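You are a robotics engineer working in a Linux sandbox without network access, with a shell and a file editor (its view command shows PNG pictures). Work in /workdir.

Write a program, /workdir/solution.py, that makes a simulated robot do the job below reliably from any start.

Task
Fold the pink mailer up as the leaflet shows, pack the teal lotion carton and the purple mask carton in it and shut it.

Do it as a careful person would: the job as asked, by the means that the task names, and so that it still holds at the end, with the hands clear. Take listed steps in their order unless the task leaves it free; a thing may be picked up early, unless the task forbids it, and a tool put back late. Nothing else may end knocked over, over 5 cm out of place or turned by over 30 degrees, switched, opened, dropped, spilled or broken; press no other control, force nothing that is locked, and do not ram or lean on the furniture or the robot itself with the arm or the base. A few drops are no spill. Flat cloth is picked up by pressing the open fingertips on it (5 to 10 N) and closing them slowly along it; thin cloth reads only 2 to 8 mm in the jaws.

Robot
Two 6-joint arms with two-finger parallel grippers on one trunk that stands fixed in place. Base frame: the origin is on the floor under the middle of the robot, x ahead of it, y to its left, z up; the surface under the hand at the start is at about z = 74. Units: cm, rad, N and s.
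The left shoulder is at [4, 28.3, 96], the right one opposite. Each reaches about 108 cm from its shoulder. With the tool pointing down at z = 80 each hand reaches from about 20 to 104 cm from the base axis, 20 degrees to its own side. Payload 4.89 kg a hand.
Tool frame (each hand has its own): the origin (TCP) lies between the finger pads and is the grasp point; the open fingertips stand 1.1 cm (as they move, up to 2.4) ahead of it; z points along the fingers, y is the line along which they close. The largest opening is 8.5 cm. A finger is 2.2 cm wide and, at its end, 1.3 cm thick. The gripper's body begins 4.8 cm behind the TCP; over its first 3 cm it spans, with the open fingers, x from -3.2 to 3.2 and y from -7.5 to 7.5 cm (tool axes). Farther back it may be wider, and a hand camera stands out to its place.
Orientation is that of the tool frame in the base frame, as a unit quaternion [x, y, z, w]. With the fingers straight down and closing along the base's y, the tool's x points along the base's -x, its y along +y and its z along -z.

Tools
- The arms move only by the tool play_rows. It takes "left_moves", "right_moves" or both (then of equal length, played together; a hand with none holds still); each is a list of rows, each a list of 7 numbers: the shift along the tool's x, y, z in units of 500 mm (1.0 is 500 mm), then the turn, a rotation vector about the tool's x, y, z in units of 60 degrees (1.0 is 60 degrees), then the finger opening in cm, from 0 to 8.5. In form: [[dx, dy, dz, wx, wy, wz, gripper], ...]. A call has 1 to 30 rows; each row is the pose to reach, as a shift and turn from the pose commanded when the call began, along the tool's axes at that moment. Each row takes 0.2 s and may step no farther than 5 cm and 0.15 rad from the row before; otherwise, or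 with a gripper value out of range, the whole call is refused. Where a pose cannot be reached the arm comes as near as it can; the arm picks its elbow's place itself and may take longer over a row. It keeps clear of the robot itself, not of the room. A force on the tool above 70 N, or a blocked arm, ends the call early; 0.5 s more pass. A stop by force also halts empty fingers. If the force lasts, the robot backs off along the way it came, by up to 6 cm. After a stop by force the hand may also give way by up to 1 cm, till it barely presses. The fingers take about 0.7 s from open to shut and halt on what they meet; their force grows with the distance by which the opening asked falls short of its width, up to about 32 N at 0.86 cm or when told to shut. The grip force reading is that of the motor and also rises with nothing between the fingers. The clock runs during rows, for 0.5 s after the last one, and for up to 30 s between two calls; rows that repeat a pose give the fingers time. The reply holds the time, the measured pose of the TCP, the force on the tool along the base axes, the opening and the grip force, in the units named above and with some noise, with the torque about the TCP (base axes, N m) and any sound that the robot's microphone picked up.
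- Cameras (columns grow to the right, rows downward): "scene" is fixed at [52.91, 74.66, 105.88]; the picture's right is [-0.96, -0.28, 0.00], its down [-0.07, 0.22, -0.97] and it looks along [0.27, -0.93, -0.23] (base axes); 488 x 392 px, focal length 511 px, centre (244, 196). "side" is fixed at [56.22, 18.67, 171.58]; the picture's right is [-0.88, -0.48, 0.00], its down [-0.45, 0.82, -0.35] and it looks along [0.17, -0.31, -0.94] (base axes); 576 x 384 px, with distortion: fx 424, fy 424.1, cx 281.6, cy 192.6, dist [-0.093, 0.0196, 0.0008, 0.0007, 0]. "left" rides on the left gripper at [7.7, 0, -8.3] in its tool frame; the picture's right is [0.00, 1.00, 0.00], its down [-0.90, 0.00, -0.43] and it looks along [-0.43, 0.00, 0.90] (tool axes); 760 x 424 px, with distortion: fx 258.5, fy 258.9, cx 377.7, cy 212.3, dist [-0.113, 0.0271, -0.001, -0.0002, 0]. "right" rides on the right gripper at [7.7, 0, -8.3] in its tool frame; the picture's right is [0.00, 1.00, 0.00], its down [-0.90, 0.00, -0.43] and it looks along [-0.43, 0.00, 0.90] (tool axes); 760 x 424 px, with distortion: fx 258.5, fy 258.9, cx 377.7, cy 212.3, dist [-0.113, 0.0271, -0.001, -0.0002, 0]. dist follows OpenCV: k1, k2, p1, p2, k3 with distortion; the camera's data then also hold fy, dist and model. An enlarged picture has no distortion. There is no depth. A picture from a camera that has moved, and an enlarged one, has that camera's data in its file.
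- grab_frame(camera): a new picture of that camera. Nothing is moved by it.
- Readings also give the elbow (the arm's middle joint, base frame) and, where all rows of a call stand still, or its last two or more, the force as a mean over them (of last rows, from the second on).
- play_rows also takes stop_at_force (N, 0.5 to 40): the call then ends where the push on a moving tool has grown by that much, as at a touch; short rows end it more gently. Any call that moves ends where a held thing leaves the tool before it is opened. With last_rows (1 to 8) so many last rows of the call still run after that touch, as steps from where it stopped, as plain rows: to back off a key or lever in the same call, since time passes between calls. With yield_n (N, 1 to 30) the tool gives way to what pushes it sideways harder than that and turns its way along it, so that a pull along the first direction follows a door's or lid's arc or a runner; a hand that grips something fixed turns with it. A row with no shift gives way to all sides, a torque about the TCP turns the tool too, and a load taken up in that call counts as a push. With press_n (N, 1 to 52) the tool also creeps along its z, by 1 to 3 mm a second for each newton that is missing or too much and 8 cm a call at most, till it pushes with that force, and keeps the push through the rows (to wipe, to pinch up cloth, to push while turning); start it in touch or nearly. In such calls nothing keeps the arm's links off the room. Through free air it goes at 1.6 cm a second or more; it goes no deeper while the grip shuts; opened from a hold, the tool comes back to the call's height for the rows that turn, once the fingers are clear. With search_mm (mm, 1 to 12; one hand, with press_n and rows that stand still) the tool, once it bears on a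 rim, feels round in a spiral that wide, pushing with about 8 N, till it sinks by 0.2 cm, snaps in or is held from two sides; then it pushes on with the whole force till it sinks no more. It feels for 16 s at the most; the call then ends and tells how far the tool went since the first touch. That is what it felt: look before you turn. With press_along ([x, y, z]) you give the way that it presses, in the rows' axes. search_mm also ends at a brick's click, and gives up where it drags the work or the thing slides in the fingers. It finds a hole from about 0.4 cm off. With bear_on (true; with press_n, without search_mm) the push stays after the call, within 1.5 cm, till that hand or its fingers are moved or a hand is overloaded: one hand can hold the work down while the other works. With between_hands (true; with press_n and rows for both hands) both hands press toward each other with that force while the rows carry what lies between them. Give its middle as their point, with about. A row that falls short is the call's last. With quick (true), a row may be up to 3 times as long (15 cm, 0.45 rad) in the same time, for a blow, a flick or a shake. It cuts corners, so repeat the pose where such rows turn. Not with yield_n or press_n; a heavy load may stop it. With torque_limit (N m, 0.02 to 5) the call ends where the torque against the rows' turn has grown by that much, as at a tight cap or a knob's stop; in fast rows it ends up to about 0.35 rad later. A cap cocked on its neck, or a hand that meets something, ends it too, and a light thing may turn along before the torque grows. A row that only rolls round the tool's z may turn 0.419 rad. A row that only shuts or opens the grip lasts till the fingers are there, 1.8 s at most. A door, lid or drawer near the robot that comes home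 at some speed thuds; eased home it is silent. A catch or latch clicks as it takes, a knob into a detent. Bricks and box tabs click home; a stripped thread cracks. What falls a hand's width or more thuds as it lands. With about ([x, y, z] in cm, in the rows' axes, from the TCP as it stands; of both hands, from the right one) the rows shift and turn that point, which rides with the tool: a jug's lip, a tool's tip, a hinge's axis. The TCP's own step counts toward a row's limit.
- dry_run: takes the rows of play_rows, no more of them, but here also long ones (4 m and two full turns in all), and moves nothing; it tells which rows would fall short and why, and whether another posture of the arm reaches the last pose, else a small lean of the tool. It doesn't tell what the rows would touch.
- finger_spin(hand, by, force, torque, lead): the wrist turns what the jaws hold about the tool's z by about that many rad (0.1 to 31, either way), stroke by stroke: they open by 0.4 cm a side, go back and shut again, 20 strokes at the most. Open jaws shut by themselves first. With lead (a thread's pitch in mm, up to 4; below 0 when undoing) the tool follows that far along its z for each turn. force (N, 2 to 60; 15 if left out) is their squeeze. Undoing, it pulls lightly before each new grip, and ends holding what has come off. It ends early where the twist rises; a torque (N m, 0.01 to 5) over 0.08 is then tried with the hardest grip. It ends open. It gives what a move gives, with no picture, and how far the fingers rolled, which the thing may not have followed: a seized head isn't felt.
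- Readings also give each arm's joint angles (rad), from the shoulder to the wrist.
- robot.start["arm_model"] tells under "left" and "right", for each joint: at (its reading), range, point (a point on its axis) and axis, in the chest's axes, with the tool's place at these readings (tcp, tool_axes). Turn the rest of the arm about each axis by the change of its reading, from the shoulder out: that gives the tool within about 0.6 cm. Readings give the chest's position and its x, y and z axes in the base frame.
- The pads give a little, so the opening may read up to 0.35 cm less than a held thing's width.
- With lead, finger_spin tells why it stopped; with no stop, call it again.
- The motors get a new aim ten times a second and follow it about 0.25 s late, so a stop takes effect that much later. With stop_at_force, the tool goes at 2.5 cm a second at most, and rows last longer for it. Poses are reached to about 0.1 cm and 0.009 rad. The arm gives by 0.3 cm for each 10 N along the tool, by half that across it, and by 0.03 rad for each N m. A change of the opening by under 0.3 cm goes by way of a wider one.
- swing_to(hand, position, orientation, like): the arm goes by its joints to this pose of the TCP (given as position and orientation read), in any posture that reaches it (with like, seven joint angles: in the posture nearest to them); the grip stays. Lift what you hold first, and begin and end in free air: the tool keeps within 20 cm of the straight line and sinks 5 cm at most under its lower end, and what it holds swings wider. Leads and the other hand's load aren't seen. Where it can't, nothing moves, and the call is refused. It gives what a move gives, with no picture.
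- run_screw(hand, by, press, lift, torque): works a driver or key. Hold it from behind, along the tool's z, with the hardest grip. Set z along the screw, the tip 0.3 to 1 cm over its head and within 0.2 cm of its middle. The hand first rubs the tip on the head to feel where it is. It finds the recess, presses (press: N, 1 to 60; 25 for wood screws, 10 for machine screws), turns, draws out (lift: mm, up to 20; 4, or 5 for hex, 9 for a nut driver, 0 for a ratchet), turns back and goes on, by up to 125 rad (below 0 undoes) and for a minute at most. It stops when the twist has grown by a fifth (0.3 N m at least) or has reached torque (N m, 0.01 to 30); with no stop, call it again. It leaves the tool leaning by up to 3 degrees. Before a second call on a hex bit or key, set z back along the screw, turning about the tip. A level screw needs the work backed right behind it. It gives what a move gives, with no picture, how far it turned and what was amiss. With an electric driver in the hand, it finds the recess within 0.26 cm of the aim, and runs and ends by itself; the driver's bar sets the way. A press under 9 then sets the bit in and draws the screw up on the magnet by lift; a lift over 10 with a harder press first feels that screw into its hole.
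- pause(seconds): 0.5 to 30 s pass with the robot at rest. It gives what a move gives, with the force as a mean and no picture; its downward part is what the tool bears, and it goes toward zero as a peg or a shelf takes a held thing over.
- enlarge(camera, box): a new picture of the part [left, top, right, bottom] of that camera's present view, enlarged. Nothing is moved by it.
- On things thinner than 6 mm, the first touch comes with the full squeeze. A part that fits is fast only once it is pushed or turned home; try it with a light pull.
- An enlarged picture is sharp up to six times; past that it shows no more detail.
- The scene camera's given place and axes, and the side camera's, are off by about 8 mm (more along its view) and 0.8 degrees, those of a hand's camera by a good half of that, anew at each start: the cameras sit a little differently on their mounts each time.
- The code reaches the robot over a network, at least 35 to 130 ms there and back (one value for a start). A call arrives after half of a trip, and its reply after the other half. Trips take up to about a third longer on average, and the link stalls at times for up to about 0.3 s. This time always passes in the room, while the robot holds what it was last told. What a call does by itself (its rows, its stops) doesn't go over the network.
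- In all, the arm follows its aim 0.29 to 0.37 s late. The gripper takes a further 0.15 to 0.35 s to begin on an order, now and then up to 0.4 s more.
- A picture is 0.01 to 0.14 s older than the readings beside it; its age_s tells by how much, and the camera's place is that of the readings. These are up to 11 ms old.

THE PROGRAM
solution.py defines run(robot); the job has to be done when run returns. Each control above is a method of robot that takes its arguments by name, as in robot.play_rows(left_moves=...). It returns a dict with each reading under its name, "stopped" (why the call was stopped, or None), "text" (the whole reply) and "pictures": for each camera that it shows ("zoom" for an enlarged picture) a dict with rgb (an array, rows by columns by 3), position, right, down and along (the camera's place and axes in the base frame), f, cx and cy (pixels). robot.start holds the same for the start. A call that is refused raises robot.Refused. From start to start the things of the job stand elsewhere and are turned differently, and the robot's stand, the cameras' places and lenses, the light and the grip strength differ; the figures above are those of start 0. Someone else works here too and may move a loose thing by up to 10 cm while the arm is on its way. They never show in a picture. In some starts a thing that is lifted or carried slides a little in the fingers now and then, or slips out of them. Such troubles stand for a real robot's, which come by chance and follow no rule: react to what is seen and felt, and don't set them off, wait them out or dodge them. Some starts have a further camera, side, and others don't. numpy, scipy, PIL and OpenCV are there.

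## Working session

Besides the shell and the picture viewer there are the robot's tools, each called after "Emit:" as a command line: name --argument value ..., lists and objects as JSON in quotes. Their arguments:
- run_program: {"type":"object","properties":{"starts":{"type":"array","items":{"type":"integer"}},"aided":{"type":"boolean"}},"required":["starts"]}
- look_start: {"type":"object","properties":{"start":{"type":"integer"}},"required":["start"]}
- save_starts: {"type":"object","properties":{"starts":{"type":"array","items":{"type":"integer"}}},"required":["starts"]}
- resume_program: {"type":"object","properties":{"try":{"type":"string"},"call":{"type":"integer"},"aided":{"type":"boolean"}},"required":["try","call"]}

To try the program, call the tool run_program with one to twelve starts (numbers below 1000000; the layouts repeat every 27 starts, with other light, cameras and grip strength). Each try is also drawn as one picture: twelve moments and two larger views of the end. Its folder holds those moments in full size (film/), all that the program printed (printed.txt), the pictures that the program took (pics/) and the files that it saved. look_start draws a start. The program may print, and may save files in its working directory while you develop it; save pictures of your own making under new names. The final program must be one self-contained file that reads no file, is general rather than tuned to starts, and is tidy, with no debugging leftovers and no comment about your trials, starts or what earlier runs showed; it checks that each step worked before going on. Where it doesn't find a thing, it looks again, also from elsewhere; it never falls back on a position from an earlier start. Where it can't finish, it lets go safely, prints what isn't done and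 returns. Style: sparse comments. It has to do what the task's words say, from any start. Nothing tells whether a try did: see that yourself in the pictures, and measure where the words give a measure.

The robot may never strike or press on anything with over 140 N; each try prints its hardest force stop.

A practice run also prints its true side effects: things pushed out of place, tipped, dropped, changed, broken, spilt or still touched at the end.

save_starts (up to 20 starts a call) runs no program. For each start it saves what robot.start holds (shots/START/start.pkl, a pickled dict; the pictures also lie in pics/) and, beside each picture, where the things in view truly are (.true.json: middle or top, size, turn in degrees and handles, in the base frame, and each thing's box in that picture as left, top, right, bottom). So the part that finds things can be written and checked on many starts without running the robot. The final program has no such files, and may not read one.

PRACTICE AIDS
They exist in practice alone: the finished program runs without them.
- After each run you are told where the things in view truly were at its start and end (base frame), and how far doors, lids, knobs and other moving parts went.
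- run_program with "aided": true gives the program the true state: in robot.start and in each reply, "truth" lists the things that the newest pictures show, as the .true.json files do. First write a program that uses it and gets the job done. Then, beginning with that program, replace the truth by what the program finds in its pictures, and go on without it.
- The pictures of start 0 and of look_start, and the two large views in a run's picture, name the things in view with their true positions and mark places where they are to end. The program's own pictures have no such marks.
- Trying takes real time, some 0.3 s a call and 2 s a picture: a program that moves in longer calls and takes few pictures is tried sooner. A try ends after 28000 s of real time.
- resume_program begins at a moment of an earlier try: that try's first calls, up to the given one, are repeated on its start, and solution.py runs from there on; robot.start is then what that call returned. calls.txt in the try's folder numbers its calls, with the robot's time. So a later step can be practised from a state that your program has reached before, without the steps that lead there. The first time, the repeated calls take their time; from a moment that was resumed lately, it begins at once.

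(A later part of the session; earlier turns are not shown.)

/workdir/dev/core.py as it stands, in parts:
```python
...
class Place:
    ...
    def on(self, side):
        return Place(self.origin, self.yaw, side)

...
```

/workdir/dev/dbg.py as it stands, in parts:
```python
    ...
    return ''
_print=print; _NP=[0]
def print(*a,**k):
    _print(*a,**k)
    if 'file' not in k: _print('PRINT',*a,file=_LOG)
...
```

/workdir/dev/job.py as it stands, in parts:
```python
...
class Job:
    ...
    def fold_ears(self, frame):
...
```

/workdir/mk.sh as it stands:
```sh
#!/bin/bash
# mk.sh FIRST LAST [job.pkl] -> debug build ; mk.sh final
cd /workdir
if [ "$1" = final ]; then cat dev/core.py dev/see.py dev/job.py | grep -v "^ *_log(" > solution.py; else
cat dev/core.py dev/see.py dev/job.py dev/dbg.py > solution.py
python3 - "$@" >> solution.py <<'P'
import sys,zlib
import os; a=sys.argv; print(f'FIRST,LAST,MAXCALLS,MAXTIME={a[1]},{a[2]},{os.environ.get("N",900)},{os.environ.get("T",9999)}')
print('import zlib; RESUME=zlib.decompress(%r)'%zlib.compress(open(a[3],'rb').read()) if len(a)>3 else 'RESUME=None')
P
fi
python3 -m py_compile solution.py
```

```bash
cd /workdir && sed -i '/_log(_fault(self, hand))/d' dev/job.py && python3 - <<'E'
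import re
s=open('dev/dbg.py').read()
a=s.index('_F={}'); b=s.index('_print=print')
open('dev/dbg.py','w').write(s[:a]+s[b:])
E
cat mock.py | head -30; cat >> t25.py <<'E'
j.fold_ears(j.spot.on(1)); print('ears ok')
E
N=1100 T=1100 ./mk.sh 0 11 && python3 t25.py 2>&1 | tail -30
```

```text
"""Kinematic stand-in for the robot: catches Python errors and over-long rows, lists the parking plans."""
import sys,pickle,glob
exec(open('/workdir/vt.py').read()); exec(open('/workdir/dev/job.py').read())
class Mock:
    class Refused(Exception): pass
    def __init__(s,n):
        s.start=pickle.load(open(f'/workdir/shots/{n}/start.pkl','rb')); s.r={k:v for k,v in s.start.items() if k not in('pictures',)}; s.r['stopped']=None; s.t=0
        s.p={h:(vec(*s.r[h+'_position']),Rot.from_quat(s.r[h+'_orientation']).as_matrix()) for h in HANDS}
        s.files=sorted(glob.glob(f'/workdir/runs/031_start{n}/pics/*.png'))[-6:]; s.k=0
    def play_rows(s,**k):
        for h in HANDS:
            if h+'_moves' not in k: continue
            p0,R0=p,R=s.p[h]; assert 1<=len(k[h+'_moves'])<=30
            for row in k[h+'_moves']:
                q,Q=p0+R0@vec(*row[:3])*50,R0@rotv(vec(*row[3:6])*np.pi/3)
                assert np.linalg.norm(q-p)<5 and np.linalg.norm(turn_between(R,Q))<.15; p,R=q,Q
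                assert abs(split(R)[2])<2.5,np.degrees(split(R))
            s.p[h]=p,R; g=row[6]
            s.r.update({h+'_position':list(p),h+'_orientation':list(Rot.from_matrix(R).as_quat()),h+'_opening':{0:.3,4:5,2.4:3.4}.get(round(g,2),g)})
        s.t+=.6+.2*len(k.get('left_moves') or k['right_moves']); return dict(s.r)
    def pause(s,seconds): s.t+=seconds; return dict(s.r)
    def dry_run(s,**k): return {'text':'every row is in reach'}
    def grab_frame(s,camera):
        s.k+=1; return {'pictures':{camera:pic(s.files[(s.k-1)%6])}}
if __name__=='__main__':
    sv=Job.survey
    def survey(j):
        sv(j); print('edge',j.edge,j.spot.origin)
        Job.see_mailer=lambda j,v,o=({},),r=0: j.mailer.update(o[0]) or True
        Job.see_carton=lambda *a: True; Job.look=lambda j,*h:[None]; Job.is_inside=lambda *a:True
  NOTE draw left inner 4.0 [0. 0.]
  NOTE draw left inner -3.4 [0. 0.]
  NOTE held left t 35 [56.  2.] [ 2.5 -0. ] skew 27 [ 0.1 36.9] str 56
  NOTE regrip
  NOTE soft
   strain -3.8 [ 0.89 -0.45 -0.  ] [-17. -48.  -8. -48.  -8. -28.]
  NOTE held left t 62 [52.  8.] [-1.  0.] skew 11 None str 56
  NOTE draw front 16.5 [0. 0.]
  NOTE draw front -4.7 [0. 0.]
  NOTE held left t 39 [56. -1.] [ 5.5 -0. ] skew 38 [-6.3 25.3] str 56
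  NOTE regrip
  NOTE soft
   strain 15.5 [ 0.9  -0.43 -0.  ] [-15. -28. -12. -28. -12. -26.]
  NOTE held left t 71 [52.  8.] [-1.3  0. ] skew 30 None str 56
  NOTE draw front 9.1 [0. 0.]
  NOTE draw front -2.6 [0. 0.]
  NOTE held left t 34 [ 56. -10.] [3.8 0. ] skew 16 [-5.6 29.9] str 56
  NOTE regrip
  NOTE soft
   strain 5.8 [ 1. -0. -0.] [-0. -6.  3. -6.  3. -6.]
  NOTE held left t 63 [50. -3.] [-3.1 -0. ] skew 0 [-2. 28.] str 56
  NOTE regrip
  NOTE lever
   strain 14.0 [ 0.87 -0.49  0.  ] [0 0 0]
SystemExit() 116.60000000000004
ears ok
```

Emit:
run_program --starts '[85,112,139,68,95,122,99,75,102,94,121,98]' --aided true

```text
start 85: the program ran to its end; ended at 393 s after 224 calls; force stops 0; side effects: none; picture: runs/069_start85/film.png
truly, at the start (base frame, cm): pink mailer middle [73.3, -2.8, 74.2], turned -25.0 degrees; teal lotion carton middle [73.1, 35.2, 74.9], turned -97.0 degrees; pink mailer inside top [73.4, -2.4, 74.4], turned -25.0 degrees; purple mask carton middle [79.9, -31.2, 74.9], turned 82.0 degrees; pink mailer left lid wing middle [71.1, 16.1, 74.3], turned to -0.0 degrees (shut 90.0, open 0.0); pink mailer left front ear middle [60.1, -5.6, 74.2], turned to 0.2 degrees (shut 90.0, open 0.0); pink mailer left back ear middle [66.9, 9.0, 74.3], turned to -0.0 degrees (shut 90.0, open 0.0); pink mailer left inner wall middle [56.4, 5.0, 74.3], turned to 0.0 degrees (shut 90.0, open 0.0); pink mailer left wall top middle [59.4, 3.6, 74.2], turned to 0.1 degrees (shut 90.0, open 0.0); pink mailer front wall middle [69.9, -10.2, 74.2], turned to 1.1 degrees (shut 90.0, open 0.0); clamp bar middle [73.0, 44.8, 75.4], turned 0.0 degrees; pink mailer left outer wall middle [62.5, 2.2, 74.2], turned to 0.0 degrees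 (shut 90.0, open 0.0); clamp bar middle [73.0, 49.0, 75.4], turned 0.0 degrees; bar rest middle [73.0, 49.0, 74.5], turned 0.0 degrees; pink mailer lid middle [80.1, 12.0, 74.3], turned to -0.5 degrees (shut 90.0, open 0.0); pink mailer tuck flap middle [83.3, 18.9, 74.2], turned to 0.0 degrees (shut 90.0, open 0.0)
truly, at the end (base frame, cm): pink mailer middle [76.6, -8.6, 74.1], turned 2.0 degrees; teal lotion carton middle [73.1, 35.2, 74.9], turned -97.0 degrees; pink mailer inside top [76.6, -8.2, 74.3], turned 2.0 degrees; purple mask carton middle [71.1, -32.1, 74.9], turned 0.0 degrees; pink mailer left inner wall middle [59.7, -9.1, 76.9], turned to 55.6 degrees (shut 90.0, open 0.0); pink mailer left front ear middle [66.0, -17.0, 74.2], turned to 0.9 degrees (shut 90.0, open 0.0); pink mailer left wall top middle [61.3, -9.0, 74.2], turned to 8.6 degrees (shut 90.0, open 0.0); pink mailer left outer wall middle [64.7, -8.9, 74.2], turned to 0.0 degrees (shut 90.0, open 0.0); teal colour bowl middle [65.3, -53.0, 76.6], turned 20.0 degrees; clamp bar middle [73.0, 44.8, 75.4], turned 0.0 degrees; pink mailer left lid wing middle [66.2, 7.4, 74.2], turned to 0.7 degrees (shut 90.0, open 0.0); pink mailer front wall middle [76.8, -16.8, 74.2], turned to 0.1 degrees (shut 90.0, open 0.0); pink mailer tuck flap middle [75.9, 15.3, 74.2], turned to 0.4 degrees (shut 90.0, open 0.0); clamp bar middle [73.0, 49.0, 75.4], turned 0.0 degrees; bar rest middle [73.0, 49.0, 74.5], turned 0.0 degrees; pink mailer left back ear middle [65.6, -0.8, 74.2], turned to 0.9 degrees (shut 90.0, open 0.0)
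truly, parts that move: pink mailer left lid wing turns from 90 (shut) to 0 (open) degrees: -0 at the start, -0 to 1 on the way, 0.7 at the end; pink mailer left front ear turns from 90 (shut) to 0 (open) degrees: 0.2 at the start, 0.2 to 1.3 on the way, 0.9 at the end; pink mailer left back ear turns from 90 (shut) to 0 (open) degrees: -0 at the start, -0 to 1.1 on the way, 0.9 at the end; pink mailer left inner wall turns from 90 (shut) to 0 (open) degrees: 0 at the start, -0.1 to 97.1 on the way, 55.6 at the end; pink mailer left wall top turns from 90 (shut) to 0 (open) degrees: 0.1 at the start, -0.4 to 29.1 on the way, 8.6 at the end; pink mailer front wall turns from 90 (shut) to 0 (open) degrees: 1.1 at the start, 0.1 to 1.3 on the way, 0.1 at the end; pink mailer left outer wall turns from 90 (shut) to 0 (open) degrees: 0 at the start, -1 to 11.5 on the way, 0 at the end; pink mailer lid turns from 90 (shut) to 0 (open) degrees: -0.5 at the start, -0.6 to 0.1 on the way, -0 at the end
Stopped: the blank is stuck fast in the leaflet's stand. Not done: fold the back wall up, fold the front wall up, fold the right ears in, fold the left ears in, lock the left side wall, lock the right side wall, pack the teal lotion carton, pack the purple mask carton, fold the right wing in, fold the left wing in, shut the lid.

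start 112: the program ran to its end; ended at 383 s after 205 calls; force stops 0; side effects: none; picture: runs/069_start112/film.png
truly, at the start (base frame, cm): pink mailer middle [73.7, -4.0, 74.2], turned -21.0 degrees; teal lotion carton middle [73.1, 35.2, 74.9], turned -97.0 degrees; pink mailer inside top [73.9, -3.7, 74.4], turned -21.0 degrees; purple mask carton middle [79.9, -31.2, 74.9], turned 82.0 degrees; teal colour bowl middle [65.3, -53.0, 76.6], turned 20.0 degrees; clamp bar middle [73.0, 53.2, 75.4], turned 0.0 degrees; tint tray middle [67.5, -79.0, 76.6], turned -90.0 degrees; clamp bar middle [73.0, 49.0, 75.4], turned 0.0 degrees; shade board middle [73.0, 72.0, 75.9], turned -90.0 degrees; bar rest middle [73.0, 49.0, 74.5], turned 0.0 degrees; clamp bar middle [73.0, 44.8, 75.4], turned 0.0 degrees
truly, at the end (base frame, cm): pink mailer middle [76.8, -8.8, 74.1], turned 0.0 degrees; teal lotion carton middle [73.1, 35.2, 74.9], turned -97.0 degrees; pink mailer inside top [76.8, -8.4, 74.3], turned 0.0 degrees; purple mask carton middle [70.8, -31.9, 74.9], turned 0.0 degrees; pink mailer left inner wall middle [59.7, -8.8, 76.7], turned to 56.8 degrees (shut 90.0, open 0.0); pink mailer left front ear middle [66.1, -16.9, 74.2], turned to 0.3 degrees (shut 90.0, open 0.0); pink mailer left wall top middle [61.5, -8.8, 74.2], turned to 2.1 degrees (shut 90.0, open 0.0); pink mailer left outer wall middle [64.9, -8.8, 74.2], turned to 0.0 degrees (shut 90.0, open 0.0); teal colour bowl middle [65.3, -53.0, 76.6], turned 20.0 degrees; clamp bar middle [73.0, 44.8, 75.4], turned 0.0 degrees; pink mailer left lid wing middle [66.8, 7.4, 74.2], turned to 0.2 degrees (shut 90.0, open 0.0); pink mailer front wall middle [76.8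, -17.0, 74.2], turned to 0.1 degrees (shut 90.0, open 0.0); clamp bar middle [73.0, 49.0, 75.4], turned 0.0 degrees; pink mailer tuck flap middle [76.7, 15.1, 74.2], turned to 0.5 degrees (shut 90.0, open 0.0); bar rest middle [73.0, 49.0, 74.5], turned 0.0 degrees; clamp bar middle [73.0, 53.2, 75.4], turned 0.0 degrees
truly, parts that move: pink mailer left lid wing turns from 90 (shut) to 0 (open) degrees: -0 at the start, -0 to 0.2 on the way, 0.2 at the end; pink mailer front wall turns from 90 (shut) to 0 (open) degrees: 0.8 at the start, 0.1 to 1.2 on the way, 0.1 at the end; pink mailer left front ear turns from 90 (shut) to 0 (open) degrees: 0.2 at the start, 0.2 to 0.5 on the way, 0.3 at the end; pink mailer left back ear turns from 90 (shut) to 0 (open) degrees: -0 at the start, -0 to 0.2 on the way, 0.1 at the end; pink mailer right front ear turns from 90 (shut) to 0 (open) degrees: 0.3 at the start, 0.3 to 1 on the way, 0.7 at the end; pink mailer left inner wall turns from 90 (shut) to 0 (open) degrees: 0 at the start, 0 to 99.3 on the way, 56.8 at the end; pink mailer left wall top turns from 90 (shut) to 0 (open) degrees: 0.1 at the start, -1.3 to 12.4 on the way, 2.1 at the end; pink mailer tuck flap turns from 90 (shut) to 0 (open) degrees: 0 at the start, 0 to 0.9 on the way, 0.5 at the end
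Stopped: the blank is stuck fast in the leaflet's stand. Not done: fold the back wall up, fold the front wall up, fold the right ears in, fold the left ears in, lock the left side wall, lock the right side wall, pack the teal lotion carton, pack the purple mask carton, fold the right wing in, fold the left wing in, shut the lid.

start 139: the program ran to its end; ended at 354 s after 195 calls; force stops 0; side effects: none; picture: runs/069_start139/film.png
truly, at the start (base frame, cm): pink mailer middle [73.3, -2.8, 74.2], turned -25.0 degrees; teal lotion carton middle [73.1, 35.2, 74.9], turned -97.0 degrees; pink mailer inside top [73.5, -2.4, 74.4], turned -25.0 degrees; purple mask carton middle [79.9, -31.2, 74.9], turned 82.0 degrees; pink mailer front wall middle [69.9, -10.2, 74.2], turned to 1.1 degrees (shut 90.0, open 0.0); pink mailer left front ear middle [60.2, -5.5, 74.2], turned to 0.2 degrees (shut 90.0, open 0.0); pink mailer right front ear middle [79.7, -14.6, 74.2], turned to 0.2 degrees (shut 90.0, open 0.0); pink mailer left lid wing middle [71.2, 16.2, 74.3], turned to -0.0 degrees (shut 90.0, open 0.0); pink mailer left back ear middle [67.0, 9.1, 74.3], turned to -0.0 degrees (shut 90.0, open 0.0); pink mailer left inner wall middle [56.5, 5.1, 74.2], turned to 0.0 degrees (shut 90.0, open 0.0); pink mailer left wall top middle [59.5, 3.7, 74.2], turned to 0.1 degrees (shut 90.0, open 0.0); pink mailer left outer wall middle [62.6, 2.3, 74.2], turned to 0.0 degrees (shut 90.0, open 0.0); pink mailer right outer wall middle [84.1, -7.8, 74.2], turned to -0.0 degrees (shut 90.0, open 0.0); pink mailer lid middle [80.2, 12.0, 74.3], turned to -0.6 degrees (shut 90.0, open 0.0); pink mailer back wall middle [76.8, 4.7, 74.3],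 turned to -1.2 degrees (shut 90.0, open 0.0); pink mailer right wall top middle [87.2, -9.2, 74.2], turned to 0.4 degrees (shut 90.0, open 0.0)
truly, at the end (base frame, cm): pink mailer middle [76.7, -8.8, 74.1], turned 1.0 degrees; teal lotion carton middle [73.1, 35.2, 74.9], turned -97.0 degrees; pink mailer inside top [76.7, -8.4, 74.3], turned 1.0 degrees; purple mask carton middle [70.8, -32.1, 74.9], turned 0.0 degrees; pink mailer left inner wall middle [59.7, -9.0, 76.9], turned to 55.2 degrees (shut 90.0, open 0.0); pink mailer left front ear middle [66.0, -17.0, 74.2], turned to 0.2 degrees (shut 90.0, open 0.0); pink mailer left wall top middle [61.4, -9.0, 74.2], turned to 8.3 degrees (shut 90.0, open 0.0); pink mailer left outer wall middle [64.8, -9.0, 74.1], turned to 0.0 degrees (shut 90.0, open 0.0); clamp bar middle [73.0, 44.8, 75.4], turned 0.0 degrees; teal colour bowl middle [65.3, -53.0, 76.6], turned 20.0 degrees; pink mailer left lid wing middle [66.5, 7.3, 74.2], turned to 0.4 degrees (shut 90.0, open 0.0); pink mailer tuck flap middle [76.3, 15.1, 74.2], turned to 0.4 degrees (shut 90.0, open 0.0); clamp bar middle [73.0, 49.0, 75.4], turned 0.0 degrees; pink mailer front wall middle [76.8, -16.9, 74.2], turned to 0.1 degrees (shut 90.0, open 0.0); bar rest middle [73.0, 49.0, 74.5], turned 0.0 degrees; clamp bar middle [73.0, 53.2, 75.4], turned 0.0 degrees
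truly, parts that move: pink mailer front wall turns from 90 (shut) to 0 (open) degrees: 1.1 at the start, 0.1 to 1.3 on the way, 0.1 at the end; pink mailer left front ear turns from 90 (shut) to 0 (open) degrees: 0.2 at the start, 0.2 to 0.5 on the way, 0.2 at the end; pink mailer right front ear turns from 90 (shut) to 0 (open) degrees: 0.2 at the start, 0.2 to 1.3 on the way, 1 at the end; pink mailer left lid wing turns from 90 (shut) to 0 (open) degrees: -0 at the start, -0 to 0.5 on the way, 0.4 at the end; pink mailer left back ear turns from 90 (shut) to 0 (open) degrees: -0 at the start, -0 to 0.4 on the way, 0.3 at the end; pink mailer left inner wall turns from 90 (shut) to 0 (open) degrees: 0 at the start, 0 to 98 on the way, 55.2 at the end; pink mailer left wall top turns from 90 (shut) to 0 (open) degrees: 0.1 at the start, -0.2 to 24.8 on the way, 8.3 at the end; pink mailer left outer wall turns from 90 (shut) to 0 (open) degrees: 0 at the start, -1.1 to 7.7 on the way, 0 at the end
Stopped: the blank is stuck fast in the leaflet's stand. Not done: fold the back wall up, fold the front wall up, fold the right ears in, fold the left ears in, lock the left side wall, lock the right side wall, pack the teal lotion carton, pack the purple mask carton, fold the right wing in, fold the left wing in, shut the lid.

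start 68: the program ran to its end; ended at 421 s after 296 calls; force stops 0; side effects: none; picture: runs/069_start68/film.png
truly, at the start (base frame, cm): pink mailer middle [81.1, 16.7, 74.2], turned 160.0 degrees; teal lotion carton middle [88.4, 36.0, 74.9], turned -43.0 degrees; pink mailer inside top [80.9, 16.3, 74.3], turned 160.0 degrees; purple mask carton middle [98.8, -16.2, 74.9], turned -4.0 degrees; pink mailer right inner wall middle [63.6, 23.1, 74.2], turned to -0.0 degrees (shut 90.0, open 0.0); pink mailer right front ear middle [73.8, 27.9, 74.2], turned to -0.0 degrees (shut 90.0, open 0.0); pink mailer right wall top middle [66.7, 22.0, 74.2], turned to -0.0 degrees (shut 90.0, open 0.0); pink mailer right outer wall middle [69.9, 20.8, 74.2], turned to -0.0 degrees (shut 90.0, open 0.0); clamp bar middle [83.0, 59.8, 75.4], turned 0.0 degrees; pink mailer right back ear middle [68.2, 12.8, 74.2], turned to 0.1 degrees (shut 90.0, open 0.0); pink mailer front wall middle [83.9, 24.3, 74.2], turned to -0.2 degrees (shut 90.0, open 0.0); clamp bar middle [83.0, 64.0, 75.4], turned 0.0 degrees
truly, at the end (base frame, cm): pink mailer middle [81.1, 18.1, 74.2], turned 156.0 degrees; teal lotion carton middle [88.4, 36.0, 74.9], turned -43.0 degrees; pink mailer inside top [81.0, 17.7, 74.3], turned 156.0 degrees; purple mask carton middle [104.3, -19.4, 74.9], turned 5.0 degrees; pink mailer right inner wall middle [65.4, 25.2, 76.7], turned to 54.7 degrees (shut 90.0, open 0.0); pink mailer right wall top middle [67.2, 24.4, 74.2], turned to 1.2 degrees (shut 90.0, open 0.0); pink mailer right front ear middle [74.7, 29.8, 74.2], turned to 0.0 degrees (shut 90.0, open 0.0); pink mailer right outer wall middle [70.3, 23.0,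 74.2], turned to 0.2 degrees (shut 90.0, open 0.0); teal colour bowl middle [75.3, -38.0, 76.6], turned 20.0 degrees; pink mailer tuck flap middle [71.3, -3.7, 74.2], turned to 0.1 degrees (shut 90.0, open 0.0); pink mailer right back ear middle [68.0, 15.2, 74.2], turned to 0.2 degrees (shut 90.0, open 0.0); pink mailer front wall middle [84.5, 25.5, 74.2], turned to 0.1 degrees (shut 90.0, open 0.0); pink mailer lid middle [74.5, 3.3, 74.2], turned to 0.1 degrees (shut 90.0, open 0.0); pink mailer right lid wing middle [65.4, 7.3, 74.2], turned to 0.3 degrees (shut 90.0, open 0.0); pink mailer back wall middle [77.8, 10.6, 74.2], turned to 0.0 degrees (shut 90.0, open 0.0); pink mailer left lid wing middle [83.5, -0.8, 74.2], turned to 0.7 degrees (shut 90.0, open 0.0)
truly, parts that move: pink mailer right inner wall turns from 90 (shut) to 0 (open) degrees: -0 at the start, -0 to 95.1 on the way, 54.7 at the end; pink mailer right front ear turns from 90 (shut) to 0 (open) degrees: -0 at the start, -0.3 to 0.3 on the way, 0 at the end; pink mailer right wall top turns from 90 (shut) to 0 (open) degrees: -0 at the start, -0.1 to 12.1 on the way, 1.2 at the end; pink mailer right outer wall turns from 90 (shut) to 0 (open) degrees: -0 at the start, -1.7 to 4.6 on the way, 0.2 at the end; pink mailer right back ear turns from 90 (shut) to 0 (open) degrees: 0.1 at the start, 0.1 to 0.4 on the way, 0.2 at the end; pink mailer front wall turns from 90 (shut) to 0 (open) degrees: -0.2 at the start, -0.7 to 0.6 on the way, 0.1 at the end; pink mailer right lid wing turns from 90 (shut) to 0 (open) degrees: 0.1 at the start, 0.1 to 0.6 on the way, 0.3 at the end; pink mailer tuck flap turns from 90 (shut) to 0 (open) degrees: 0 at the start, -0.1 to 0.1 on the way, 0.1 at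 the end
Stopped: the blank is stuck fast in the leaflet's stand. Not done: fold the back wall up, fold the front wall up, fold the right ears in, fold the left ears in, lock the left side wall, lock the right side wall, pack the teal lotion carton, pack the purple mask carton, fold the right wing in, fold the left wing in, shut the lid.

start 95: the program crashed; ended at 582 s after 1101 calls; force stops 1, the hardest at 70 N; side effects: care box right inner is still touched; picture: runs/069_start95/film.png
truly, at the start (base frame, cm): pink mailer middle [81.2, 16.7, 74.2], turned 160.0 degrees; teal lotion carton middle [88.4, 36.0, 74.9], turned -43.0 degrees; pink mailer inside top [81.0, 16.3, 74.3], turned 160.0 degrees; purple mask carton middle [98.8, -16.2, 74.9], turned -4.0 degrees; pink mailer right front ear middle [73.9, 28.0, 74.2], turned to -0.0 degrees (shut 90.0, open 0.0); pink mailer right inner wall middle [63.8, 23.2, 74.2], turned to -0.0 degrees (shut 90.0, open 0.0); pink mailer right wall top middle [66.9, 22.1, 74.2], turned to -0.0 degrees (shut 90.0, open 0.0); pink mailer right outer wall middle [70.0, 20.9, 74.2], turned to -0.0 degrees (shut 90.0, open 0.0); pink mailer front wall middle [84.0, 24.3, 74.2], turned to -0.2 degrees (shut 90.0, open 0.0); clamp bar middle [83.0, 59.8, 75.4], turned 0.0 degrees; pink mailer right back ear middle [68.3, 12.9, 74.1], turned to 0.1 degrees (shut 90.0, open 0.0); clamp bar middle [83.0, 64.0, 75.4], turned 0.0 degrees; bar rest middle [83.0, 64.0, 74.5], turned 0.0 degrees
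truly, at the end (base frame, cm): pink mailer middle [56.8, 31.9, 73.7], turned 152.0 degrees; teal lotion carton middle [66.8, 46.8, 74.9], turned -69.0 degrees; pink mailer inside top [56.6, 31.6, 73.8], turned 152.0 degrees; purple mask carton middle [96.9, -22.1, 74.9], turned 4.0 degrees; pink mailer right inner wall middle [43.4, 38.8, 75.7], turned to 95.0 degrees (shut 90.0, open 0.0); pink mailer right wall top middle [43.3, 39.0, 72.8], turned to 6.7 degrees (shut 90.0, open 0.0); pink mailer right outer wall middle [46.3, 37.4, 72.9], turned to 1.4 degrees (shut 90.0, open 0.0); pink mailer right front ear middle [51.0, 44.0, 73.1], turned to -0.1 degrees (shut 90.0, open 0.0); pink mailer right back ear middle [43.6, 29.7, 72.7], turned to -0.0 degrees (shut 90.0, open 0.0); pink mailer front wall middle [60.6, 39.2, 73.9], turned to 1.1 degrees (shut 90.0, open 0.0); pink mailer back wall middle [53.0, 24.6, 73.5], turned to -0.7 degrees (shut 90.0, open 0.0); pink mailer right lid wing middle [40.6, 22.1, 72.5], turned to 0.2 degrees (shut 90.0, open 0.0); pink mailer left lid wing middle [58.1, 12.9, 73.9], turned to -0.3 degrees (shut 90.0, open 0.0); pink mailer left back ear middle [62.6, 19.8, 74.3], turned to 0.7 degrees (shut 90.0, open 0.0); pink mailer lid middle [49.3, 17.5, 73.2], turned to -0.4 degrees (shut 90.0, open 0.0); pink mailer left inner wall middle [73.3, 23.3, 74.3], turned to 1.9 degrees (shut 90.0, open 0.0)
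truly, parts that move: pink mailer right front ear turns from 90 (shut) to 0 (open) degrees: -0 at the start, -0.2 to 1.3 on the way, -0.1 at the end; pink mailer right inner wall turns from 90 (shut) to 0 (open) degrees: -0 at the start, -0.1 to 100.8 on the way, 95 at the end; pink mailer right wall top turns from 90 (shut) to 0 (open) degrees: -0 at the start, -0.1 to 12.1 on the way, 6.7 at the end; pink mailer right outer wall turns from 90 (shut) to 0 (open) degrees: -0 at the start, -7.4 to 10 on the way, 1.4 at the end; pink mailer front wall turns from 90 (shut) to 0 (open) degrees: -0.2 at the start, -0.9 to 2.6 on the way, 1.1 at the end; pink mailer right back ear turns from 90 (shut) to 0 (open) degrees: 0.1 at the start, 0 to 0.6 on the way, -0 at the end; pink mailer right lid wing turns from 90 (shut) to 0 (open) degrees: 0.1 at the start, 0.1 to 0.8 on the way, 0.2 at the end; pink mailer tuck flap turns from 90 (shut) to 0 (open) degrees: 0 at the start, -0.2 to 0.5 on the way, 0.2 at the end
free the blank from the leaflet: a move was stopped: stopped in row 11 (right hand): the force on the tool passed its limit at 70 N (the readings are from after the stop); the commanded pose is now the measured one
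call limit

start 122: the program ran to its end; ended at 425 s after 295 calls; force stops 0; side effects: none; picture: runs/069_start122/film.png
truly, at the start (base frame, cm): pink mailer middle [81.1, 16.7, 74.2], turned 160.0 degrees; teal lotion carton middle [88.4, 36.0, 74.9], turned -43.0 degrees; pink mailer inside top [81.0, 16.3, 74.3], turned 160.0 degrees; purple mask carton middle [98.8, -16.2, 74.9], turned -4.0 degrees; pink mailer right inner wall middle [63.7, 23.2, 74.2], turned to -0.0 degrees (shut 90.0, open 0.0); pink mailer right wall top middle [66.8, 22.0, 74.2], turned to -0.0 degrees (shut 90.0, open 0.0); pink mailer right front ear middle [73.9, 28.0, 74.2], turned to -0.0 degrees (shut 90.0, open 0.0); pink mailer right outer wall middle [70.0, 20.8, 74.2], turned to -0.0 degrees (shut 90.0, open 0.0); pink mailer right back ear middle [68.3, 12.9, 74.2], turned to 0.1 degrees (shut 90.0, open 0.0); pink mailer front wall middle [84.0, 24.3, 74.2], turned to -0.2 degrees (shut 90.0, open 0.0); clamp bar middle [83.0, 59.8, 75.4], turned 0.0 degrees
truly, at the end (base frame, cm): pink mailer middle [81.1, 17.4, 74.2], turned 156.0 degrees; teal lotion carton middle [88.4, 36.0, 74.9], turned -43.0 degrees; pink mailer inside top [81.0, 17.1, 74.3], turned 156.0 degrees; purple mask carton middle [113.3, -19.8, 74.9], turned 10.0 degrees; pink mailer right inner wall middle [65.5, 24.5, 76.7], turned to 54.5 degrees (shut 90.0, open 0.0); pink mailer right wall top middle [67.2, 23.7, 74.2], turned to 2.7 degrees (shut 90.0, open 0.0); pink mailer right front ear middle [74.6, 29.2, 74.2], turned to 0.1 degrees (shut 90.0, open 0.0); pink mailer right outer wall middle [70.3, 22.3, 74.2], turned to 0.3 degrees (shut 90.0, open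 0.0); teal colour bowl middle [75.3, -38.0, 76.6], turned 20.0 degrees; pink mailer tuck flap middle [71.3, -4.4, 74.2], turned to 0.1 degrees (shut 90.0, open 0.0); pink mailer right back ear middle [68.0, 14.5, 74.2], turned to 0.3 degrees (shut 90.0, open 0.0); pink mailer front wall middle [84.5, 24.9, 74.2], turned to 0.1 degrees (shut 90.0, open 0.0); pink mailer lid middle [74.5, 2.6, 74.2], turned to 0.1 degrees (shut 90.0, open 0.0); pink mailer right lid wing middle [65.4, 6.7, 74.2], turned to 0.3 degrees (shut 90.0, open 0.0); pink mailer left lid wing middle [83.5, -1.5, 74.2], turned to 0.7 degrees (shut 90.0, open 0.0); clamp bar middle [83.0, 59.8, 75.4], turned 0.0 degrees
truly, parts that move: pink mailer right inner wall turns from 90 (shut) to 0 (open) degrees: -0 at the start, -0 to 95.2 on the way, 54.5 at the end; pink mailer right wall top turns from 90 (shut) to 0 (open) degrees: -0 at the start, -0 to 12.1 on the way, 2.7 at the end; pink mailer right front ear turns from 90 (shut) to 0 (open) degrees: -0 at the start, -0.3 to 1.3 on the way, 0.1 at the end; pink mailer right outer wall turns from 90 (shut) to 0 (open) degrees: -0 at the start, -1.4 to 3.8 on the way, 0.3 at the end; pink mailer right back ear turns from 90 (shut) to 0 (open) degrees: 0.1 at the start, 0.1 to 0.5 on the way, 0.3 at the end; pink mailer front wall turns from 90 (shut) to 0 (open) degrees: -0.2 at the start, -0.4 to 0.2 on the way, 0.1 at the end; pink mailer right lid wing turns from 90 (shut) to 0 (open) degrees: 0.1 at the start, 0.1 to 0.5 on the way, 0.3 at the end; pink mailer tuck flap turns from 90 (shut) to 0 (open) degrees: 0 at the start, -0.1 to 0.2 on the way, 0.1 at the end
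Stopped: the blank is stuck fast in the leaflet's stand. Not done: fold the back wall up, fold the front wall up, fold the right ears in, fold the left ears in, lock the left side wall, lock the right side wall, pack the teal lotion carton, pack the purple mask carton, fold the right wing in, fold the left wing in, shut the lid.

start 99: the program ran to its end; ended at 596 s after 342 calls; force stops 1, the hardest at 70 N; side effects: none; picture: runs/069_start99/film.png
truly, at the start (base frame, cm): pink mailer middle [79.7, -14.8, 74.3], turned -17.0 degrees; teal lotion carton middle [72.8, 18.6, 74.9], turned -29.0 degrees; pink mailer inside top [79.8, -14.4, 74.4], turned -17.0 degrees; purple mask carton middle [70.1, -33.6, 74.9], turned -5.0 degrees; teal colour bowl middle [65.3, -48.0, 76.6], turned 20.0 degrees; pink mailer left lid wing middle [75.0, 3.6, 74.5], turned to -0.0 degrees (shut 90.0, open 0.0); pink mailer left back ear middle [71.8, -4.0, 74.4], turned to -0.0 degrees (shut 90.0, open 0.0); pink mailer left inner wall middle [61.9, -9.4, 74.3], turned to -0.0 degrees (shut 90.0, open 0.0); pink mailer left wall top middle [65.1, -10.4, 74.3], turned to -0.0 degrees (shut 90.0, open 0.0); pink colour bowl middle [82.3, -49.0, 76.6], turned -20.0 degrees; pink mailer left outer wall middle [68.3, -11.3, 74.3], turned to -0.0 degrees (shut 90.0, open 0.0); pink mailer lid middle [84.4, 0.7, 74.5], turned to -0.0 degrees (shut 90.0, open 0.0); pink mailer tuck flap middle [86.7, 8.1, 74.5], turned to -0.0 degrees (shut 90.0, open 0.0); pink mailer left front ear middle [67.1, -19.4, 74.2], turned to 0.0 degrees (shut 90.0, open 0.0); pink mailer back wall middle [82.1, -6.9, 74.4], turned to -0.4 degrees (shut 90.0, open 0.0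); pink mailer front wall middle [77.3, -22.6, 74.2], turned to 0.6 degrees (shut 90.0, open 0.0)
truly, at the end (base frame, cm): pink mailer middle [79.3, -18.5, 74.2], turned -7.0 degrees; teal lotion carton middle [72.8, 18.6, 74.9], turned -29.0 degrees; pink mailer inside top [79.3, -18.1, 74.3], turned -7.0 degrees; purple mask carton middle [70.1, -33.6, 74.9], turned -5.0 degrees; pink mailer left inner wall middle [62.3, -16.4, 76.8], turned to 56.9 degrees (shut 90.0, open 0.0); pink mailer left front ear middle [67.6, -25.1, 74.3], turned to 0.5 degrees (shut 90.0, open 0.0); pink mailer left wall top middle [64.1, -16.6, 74.2], turned to 2.0 degrees (shut 90.0, open 0.0); pink mailer left outer wall middle [67.5, -17.0, 74.2], turned to 0.0 degrees (shut 90.0, open 0.0); teal colour bowl middle [65.3, -48.0, 76.6], turned 20.0 degrees; pink mailer left back ear middle [69.6, -9.1, 74.2], turned to 0.3 degrees (shut 90.0, open 0.0); pink mailer front wall middle [78.3, -26.6, 74.2], turned to 0.2 degrees (shut 90.0, open 0.0); clamp bar middle [73.0, 49.8, 75.4], turned 0.0 degrees; clamp bar middle [73.0, 54.0, 75.4], turned 0.0 degrees; bar rest middle [73.0, 54.0, 74.5], turned 0.0 degrees
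truly, parts that move: pink mailer left lid wing turns from 90 (shut) to 0 (open) degrees: -0 at the start, -0 to 0.5 on the way, 0.3 at the end; pink mailer left back ear turns from 90 (shut) to 0 (open) degrees: -0 at the start, -0 to 0.3 on the way, 0.3 at the end; pink mailer left inner wall turns from 90 (shut) to 0 (open) degrees: -0 at the start, -0 to 99.9 on the way, 56.9 at the end; pink mailer left wall top turns from 90 (shut) to 0 (open) degrees: -0 at the start, -0.7 to 12.9 on the way, 2 at the end; pink mailer left outer wall turns from 90 (shut) to 0 (open) degrees: -0 at the start, -0.2 to 4.2 on the way, 0 at the end; pink mailer lid turns from 90 (shut) to 0 (open) degrees: -0 at the start, -0.6 to 1.7 on the way, 0 at the end; pink mailer tuck flap turns from 90 (shut) to 0 (open) degrees: -0 at the start, -0 to 0.6 on the way, 0.3 at the end; pink mailer left front ear turns from 90 (shut) to 0 (open) degrees: 0 at the start, 0 to 0.9 on the way, 0.5 at the end
Stopped: the blank is stuck fast in the leaflet's stand. Not done: fold the back wall up, fold the front wall up, fold the right ears in, fold the left ears in, lock the left side wall, lock the right side wall, pack the teal lotion carton, pack the purple mask carton, fold the right wing in, fold the left wing in, shut the lid.

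start 75: the program ran to its end; ended at 792 s after 388 calls; force stops 8, the hardest at 70 N; side effects: none; picture: runs/069_start75/film.png
truly, at the start (base frame, cm): pink mailer middle [79.9, -11.4, 74.2], turned -42.0 degrees; teal lotion carton middle [74.8, 21.8, 74.9], turned 128.0 degrees; pink mailer inside top [80.2, -11.1, 74.4], turned -42.0 degrees; purple mask carton middle [84.3, -35.9, 74.9], turned 76.0 degrees; pink mailer left inner wall middle [66.0, 0.9, 74.2], turned to 0.1 degrees (shut 90.0, open 0.0); teal colour bowl middle [70.3, -53.0, 76.6], turned 20.0 degrees; pink mailer left wall top middle [68.5, -1.3, 74.2], turned to 0.0 degrees (shut 90.0, open 0.0); pink mailer left outer wall middle [71.0, -3.5, 74.2], turned to 0.0 degrees (shut 90.0, open 0.0); pink mailer left front ear middle [66.5, -10.3, 74.2], turned to 0.2 degrees (shut 90.0, open 0.0); pink mailer left back ear middle [77.2, 1.8, 74.3], turned to -0.0 degrees (shut 90.0, open 0.0); pink mailer left lid wing middle [83.3, 7.3, 74.2], turned to -0.0 degrees (shut 90.0, open 0.0); pink colour bowl middle [87.3, -54.0, 76.6], turned -20.0 degrees; pink mailer right front ear middle [82.6, -24.6, 74.2], turned to 0.3 degrees (shut 90.0, open 0.0); pink mailer front wall middle [74.5, -17.5, 74.2], turned to 0.7 degrees (shut 90.0, open 0.0); pink mailer back wall middle [85.4, -5.3, 74.3], turned to -0.9 degrees (shut 90.0, open 0.0); pink mailer lid middle [90.7, 0.7, 74.2], turned to -0.3 degrees (shut 90.0, open 0.0)
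truly, at the end (base frame, cm): pink mailer middle [67.8, 0.3, 74.1], turned -96.0 degrees; teal lotion carton middle [75.9, 28.1, 74.9], turned -180.0 degrees; pink mailer inside top [68.2, 0.2, 74.3], turned -96.0 degrees; purple mask carton middle [80.3, -40.0, 74.9], turned 0.0 degrees; pink mailer right lid wing middle [72.9, -10.3, 85.2], turned to 0.5 degrees (shut 90.0, open 0.0); pink mailer left inner wall middle [68.9, 11.3, 80.5], turned to 73.3 degrees (shut 90.0, open 0.0); pink mailer left wall top middle [69.2, 13.7, 78.6], turned to 31.8 degrees (shut 90.0, open 0.0); pink mailer right inner wall middle [65.8, -18.2, 74.4], turned to 1.1 degrees (shut 90.0, open 0.0); pink mailer left lid wing middle [75.0, 9.5, 85.2], turned to 1.2 degrees (shut 90.0, open 0.0); pink mailer right wall top middle [66.2, -14.9, 74.2], turned to 1.1 degrees (shut 90.0, open 0.0); pink mailer right front ear middle [63.7, -8.4, 77.2], turned to 75.5 degrees (shut 90.0, open 0.0); pink mailer left front ear middle [65.6, 9.1, 77.2], turned to 89.2 degrees (shut 90.0, open 0.0); pink mailer tuck flap middle [74.6, -0.5, 92.8], turned to 0.4 degrees (shut 90.0, open 0.0); pink mailer left outer wall middle [68.9, 11.3, 76.2], turned to 42.0 degrees (shut 90.0, open 0.0); pink mailer right outer wall middle [66.5, -11.6, 74.2], turned to 0.5 degrees (shut 90.0, open 0.0); pink mailer right back ear middle [70.0, -8.7, 77.3], turned to 86.0 degrees (shut 90.0, open 0.0)
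truly, parts that move: pink mailer left inner wall turns from 90 (shut) to 0 (open) degrees: 0.1 at the start, -0.5 to 126.6 on the way, 73.3 at the end; pink mailer left wall top turns from 90 (shut) to 0 (open) degrees: 0 at the start, -0.5 to 62.1 on the way, 31.8 at the end; pink mailer left outer wall turns from 90 (shut) to 0 (open) degrees: 0 at the start, -1.5 to 92.3 on the way, 42 at the end; pink mailer left front ear turns from 90 (shut) to 0 (open) degrees: 0.2 at the start, -27.8 to 154.5 on the way, 89.2 at the end; pink mailer left back ear turns from 90 (shut) to 0 (open) degrees: -0 at the start, -27.8 to 153.4 on the way, 88.6 at the end; pink mailer left lid wing turns from 90 (shut) to 0 (open) degrees: -0 at the start, -0.2 to 7.9 on the way, 1.2 at the end; pink mailer right front ear turns from 90 (shut) to 0 (open) degrees: 0.3 at the start, -27.8 to 160.7 on the way, 75.5 at the end; pink mailer front wall turns from 90 (shut) to 0 (open) degrees: 0.7 at the start, -0 to 148.5 on the way, 86.4 at the end
lock the left side wall: the inner wall has not rolled in
Stopped: could not lock the left side wall. Not done: lock the left side wall, lock the right side wall, pack the teal lotion carton, pack the purple mask carton, fold the right wing in, fold the left wing in, shut the lid.

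start 102: the program ran to its end; ended at 830 s after 407 calls; force stops 15, the hardest at 70 N; side effects: none; picture: runs/069_start102/film.png
truly, at the start (base frame, cm): pink mailer middle [79.9, -11.4, 74.2], turned -42.0 degrees; teal lotion carton middle [74.8, 21.8, 74.9], turned 128.0 degrees; pink mailer inside top [80.2, -11.1, 74.4], turned -42.0 degrees; purple mask carton middle [84.3, -35.9, 74.9], turned 76.0 degrees; teal colour bowl middle [70.3, -53.0, 76.6], turned 20.0 degrees; pink mailer front wall middle [74.5, -17.5, 74.2], turned to 0.7 degrees (shut 90.0, open 0.0); pink mailer right front ear middle [82.6, -24.6, 74.2], turned to 0.3 degrees (shut 90.0, open 0.0); pink mailer left front ear middle [66.5, -10.3, 74.2], turned to 0.2 degrees (shut 90.0, open 0.0); pink mailer left inner wall middle [66.0, 0.9, 74.2], turned to 0.1 degrees (shut 90.0, open 0.0); pink colour bowl middle [87.3, -54.0, 76.6], turned -20.0 degrees; pink mailer right outer wall middle [88.8, -19.3, 74.2], turned to 0.0 degrees (shut 90.0, open 0.0); pink mailer left wall top middle [68.5, -1.3, 74.2], turned to 0.0 degrees (shut 90.0, open 0.0); pink mailer right wall top middle [91.3, -21.6, 74.2], turned to 0.3 degrees (shut 90.0, open 0.0); pink mailer right inner wall middle [93.8, -23.8, 74.3], turned to 0.9 degrees (shut 90.0, open 0.0); pink mailer left outer wall middle [71.0, -3.5, 74.2], turned to 0.1 degrees (shut 90.0, open 0.0); pink mailer left back ear middle [77.2, 1.7, 74.3], turned to -0.0 degrees (shut 90.0, open 0.0)
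truly, at the end (base frame, cm): pink mailer middle [68.7, -0.7, 74.1], turned -87.0 degrees; teal lotion carton middle [76.0, 28.0, 74.9], turned -180.0 degrees; pink mailer inside top [69.1, -0.6, 74.3], turned -87.0 degrees; purple mask carton middle [74.9, -37.6, 74.9], turned 71.0 degrees; pink mailer left inner wall middle [67.9, 12.5, 82.1], turned to 65.4 degrees (shut 90.0, open 0.0); pink mailer left wall top middle [67.9, 12.4, 79.0], turned to -20.8 degrees (shut 90.0, open 0.0); pink mailer right lid wing middle [75.5, -10.2, 85.2], turned to 0.5 degrees (shut 90.0, open 0.0); pink mailer left lid wing middle [74.4, 9.6, 85.2], turned to 1.2 degrees (shut 90.0, open 0.0); pink mailer right inner wall middle [69.7, -19.2, 74.4], turned to 1.0 degrees (shut 90.0, open 0.0); pink mailer right front ear middle [66.0, -9.9, 77.2], turned to 75.8 degrees (shut 90.0, open 0.0); pink mailer right wall top middle [69.5, -15.9, 74.2], turned to 1.0 degrees (shut 90.0, open 0.0); pink mailer left outer wall middle [68.0, 10.1, 76.5], turned to 49.6 degrees (shut 90.0, open 0.0); pink mailer left front ear middle [65.1, 7.7, 77.2], turned to 89.6 degrees (shut 90.0, open 0.0); pink mailer tuck flap middle [75.7, -0.2, 92.8], turned to 0.6 degrees (shut 90.0, open 0.0); pink mailer right outer wall middle [69.3, -12.5, 74.2], turned to 0.6 degrees (shut 90.0, open 0.0); pink mailer right back ear middle [72.4, -9.1, 77.3], turned to 86.4 degrees (shut 90.0, open 0.0)
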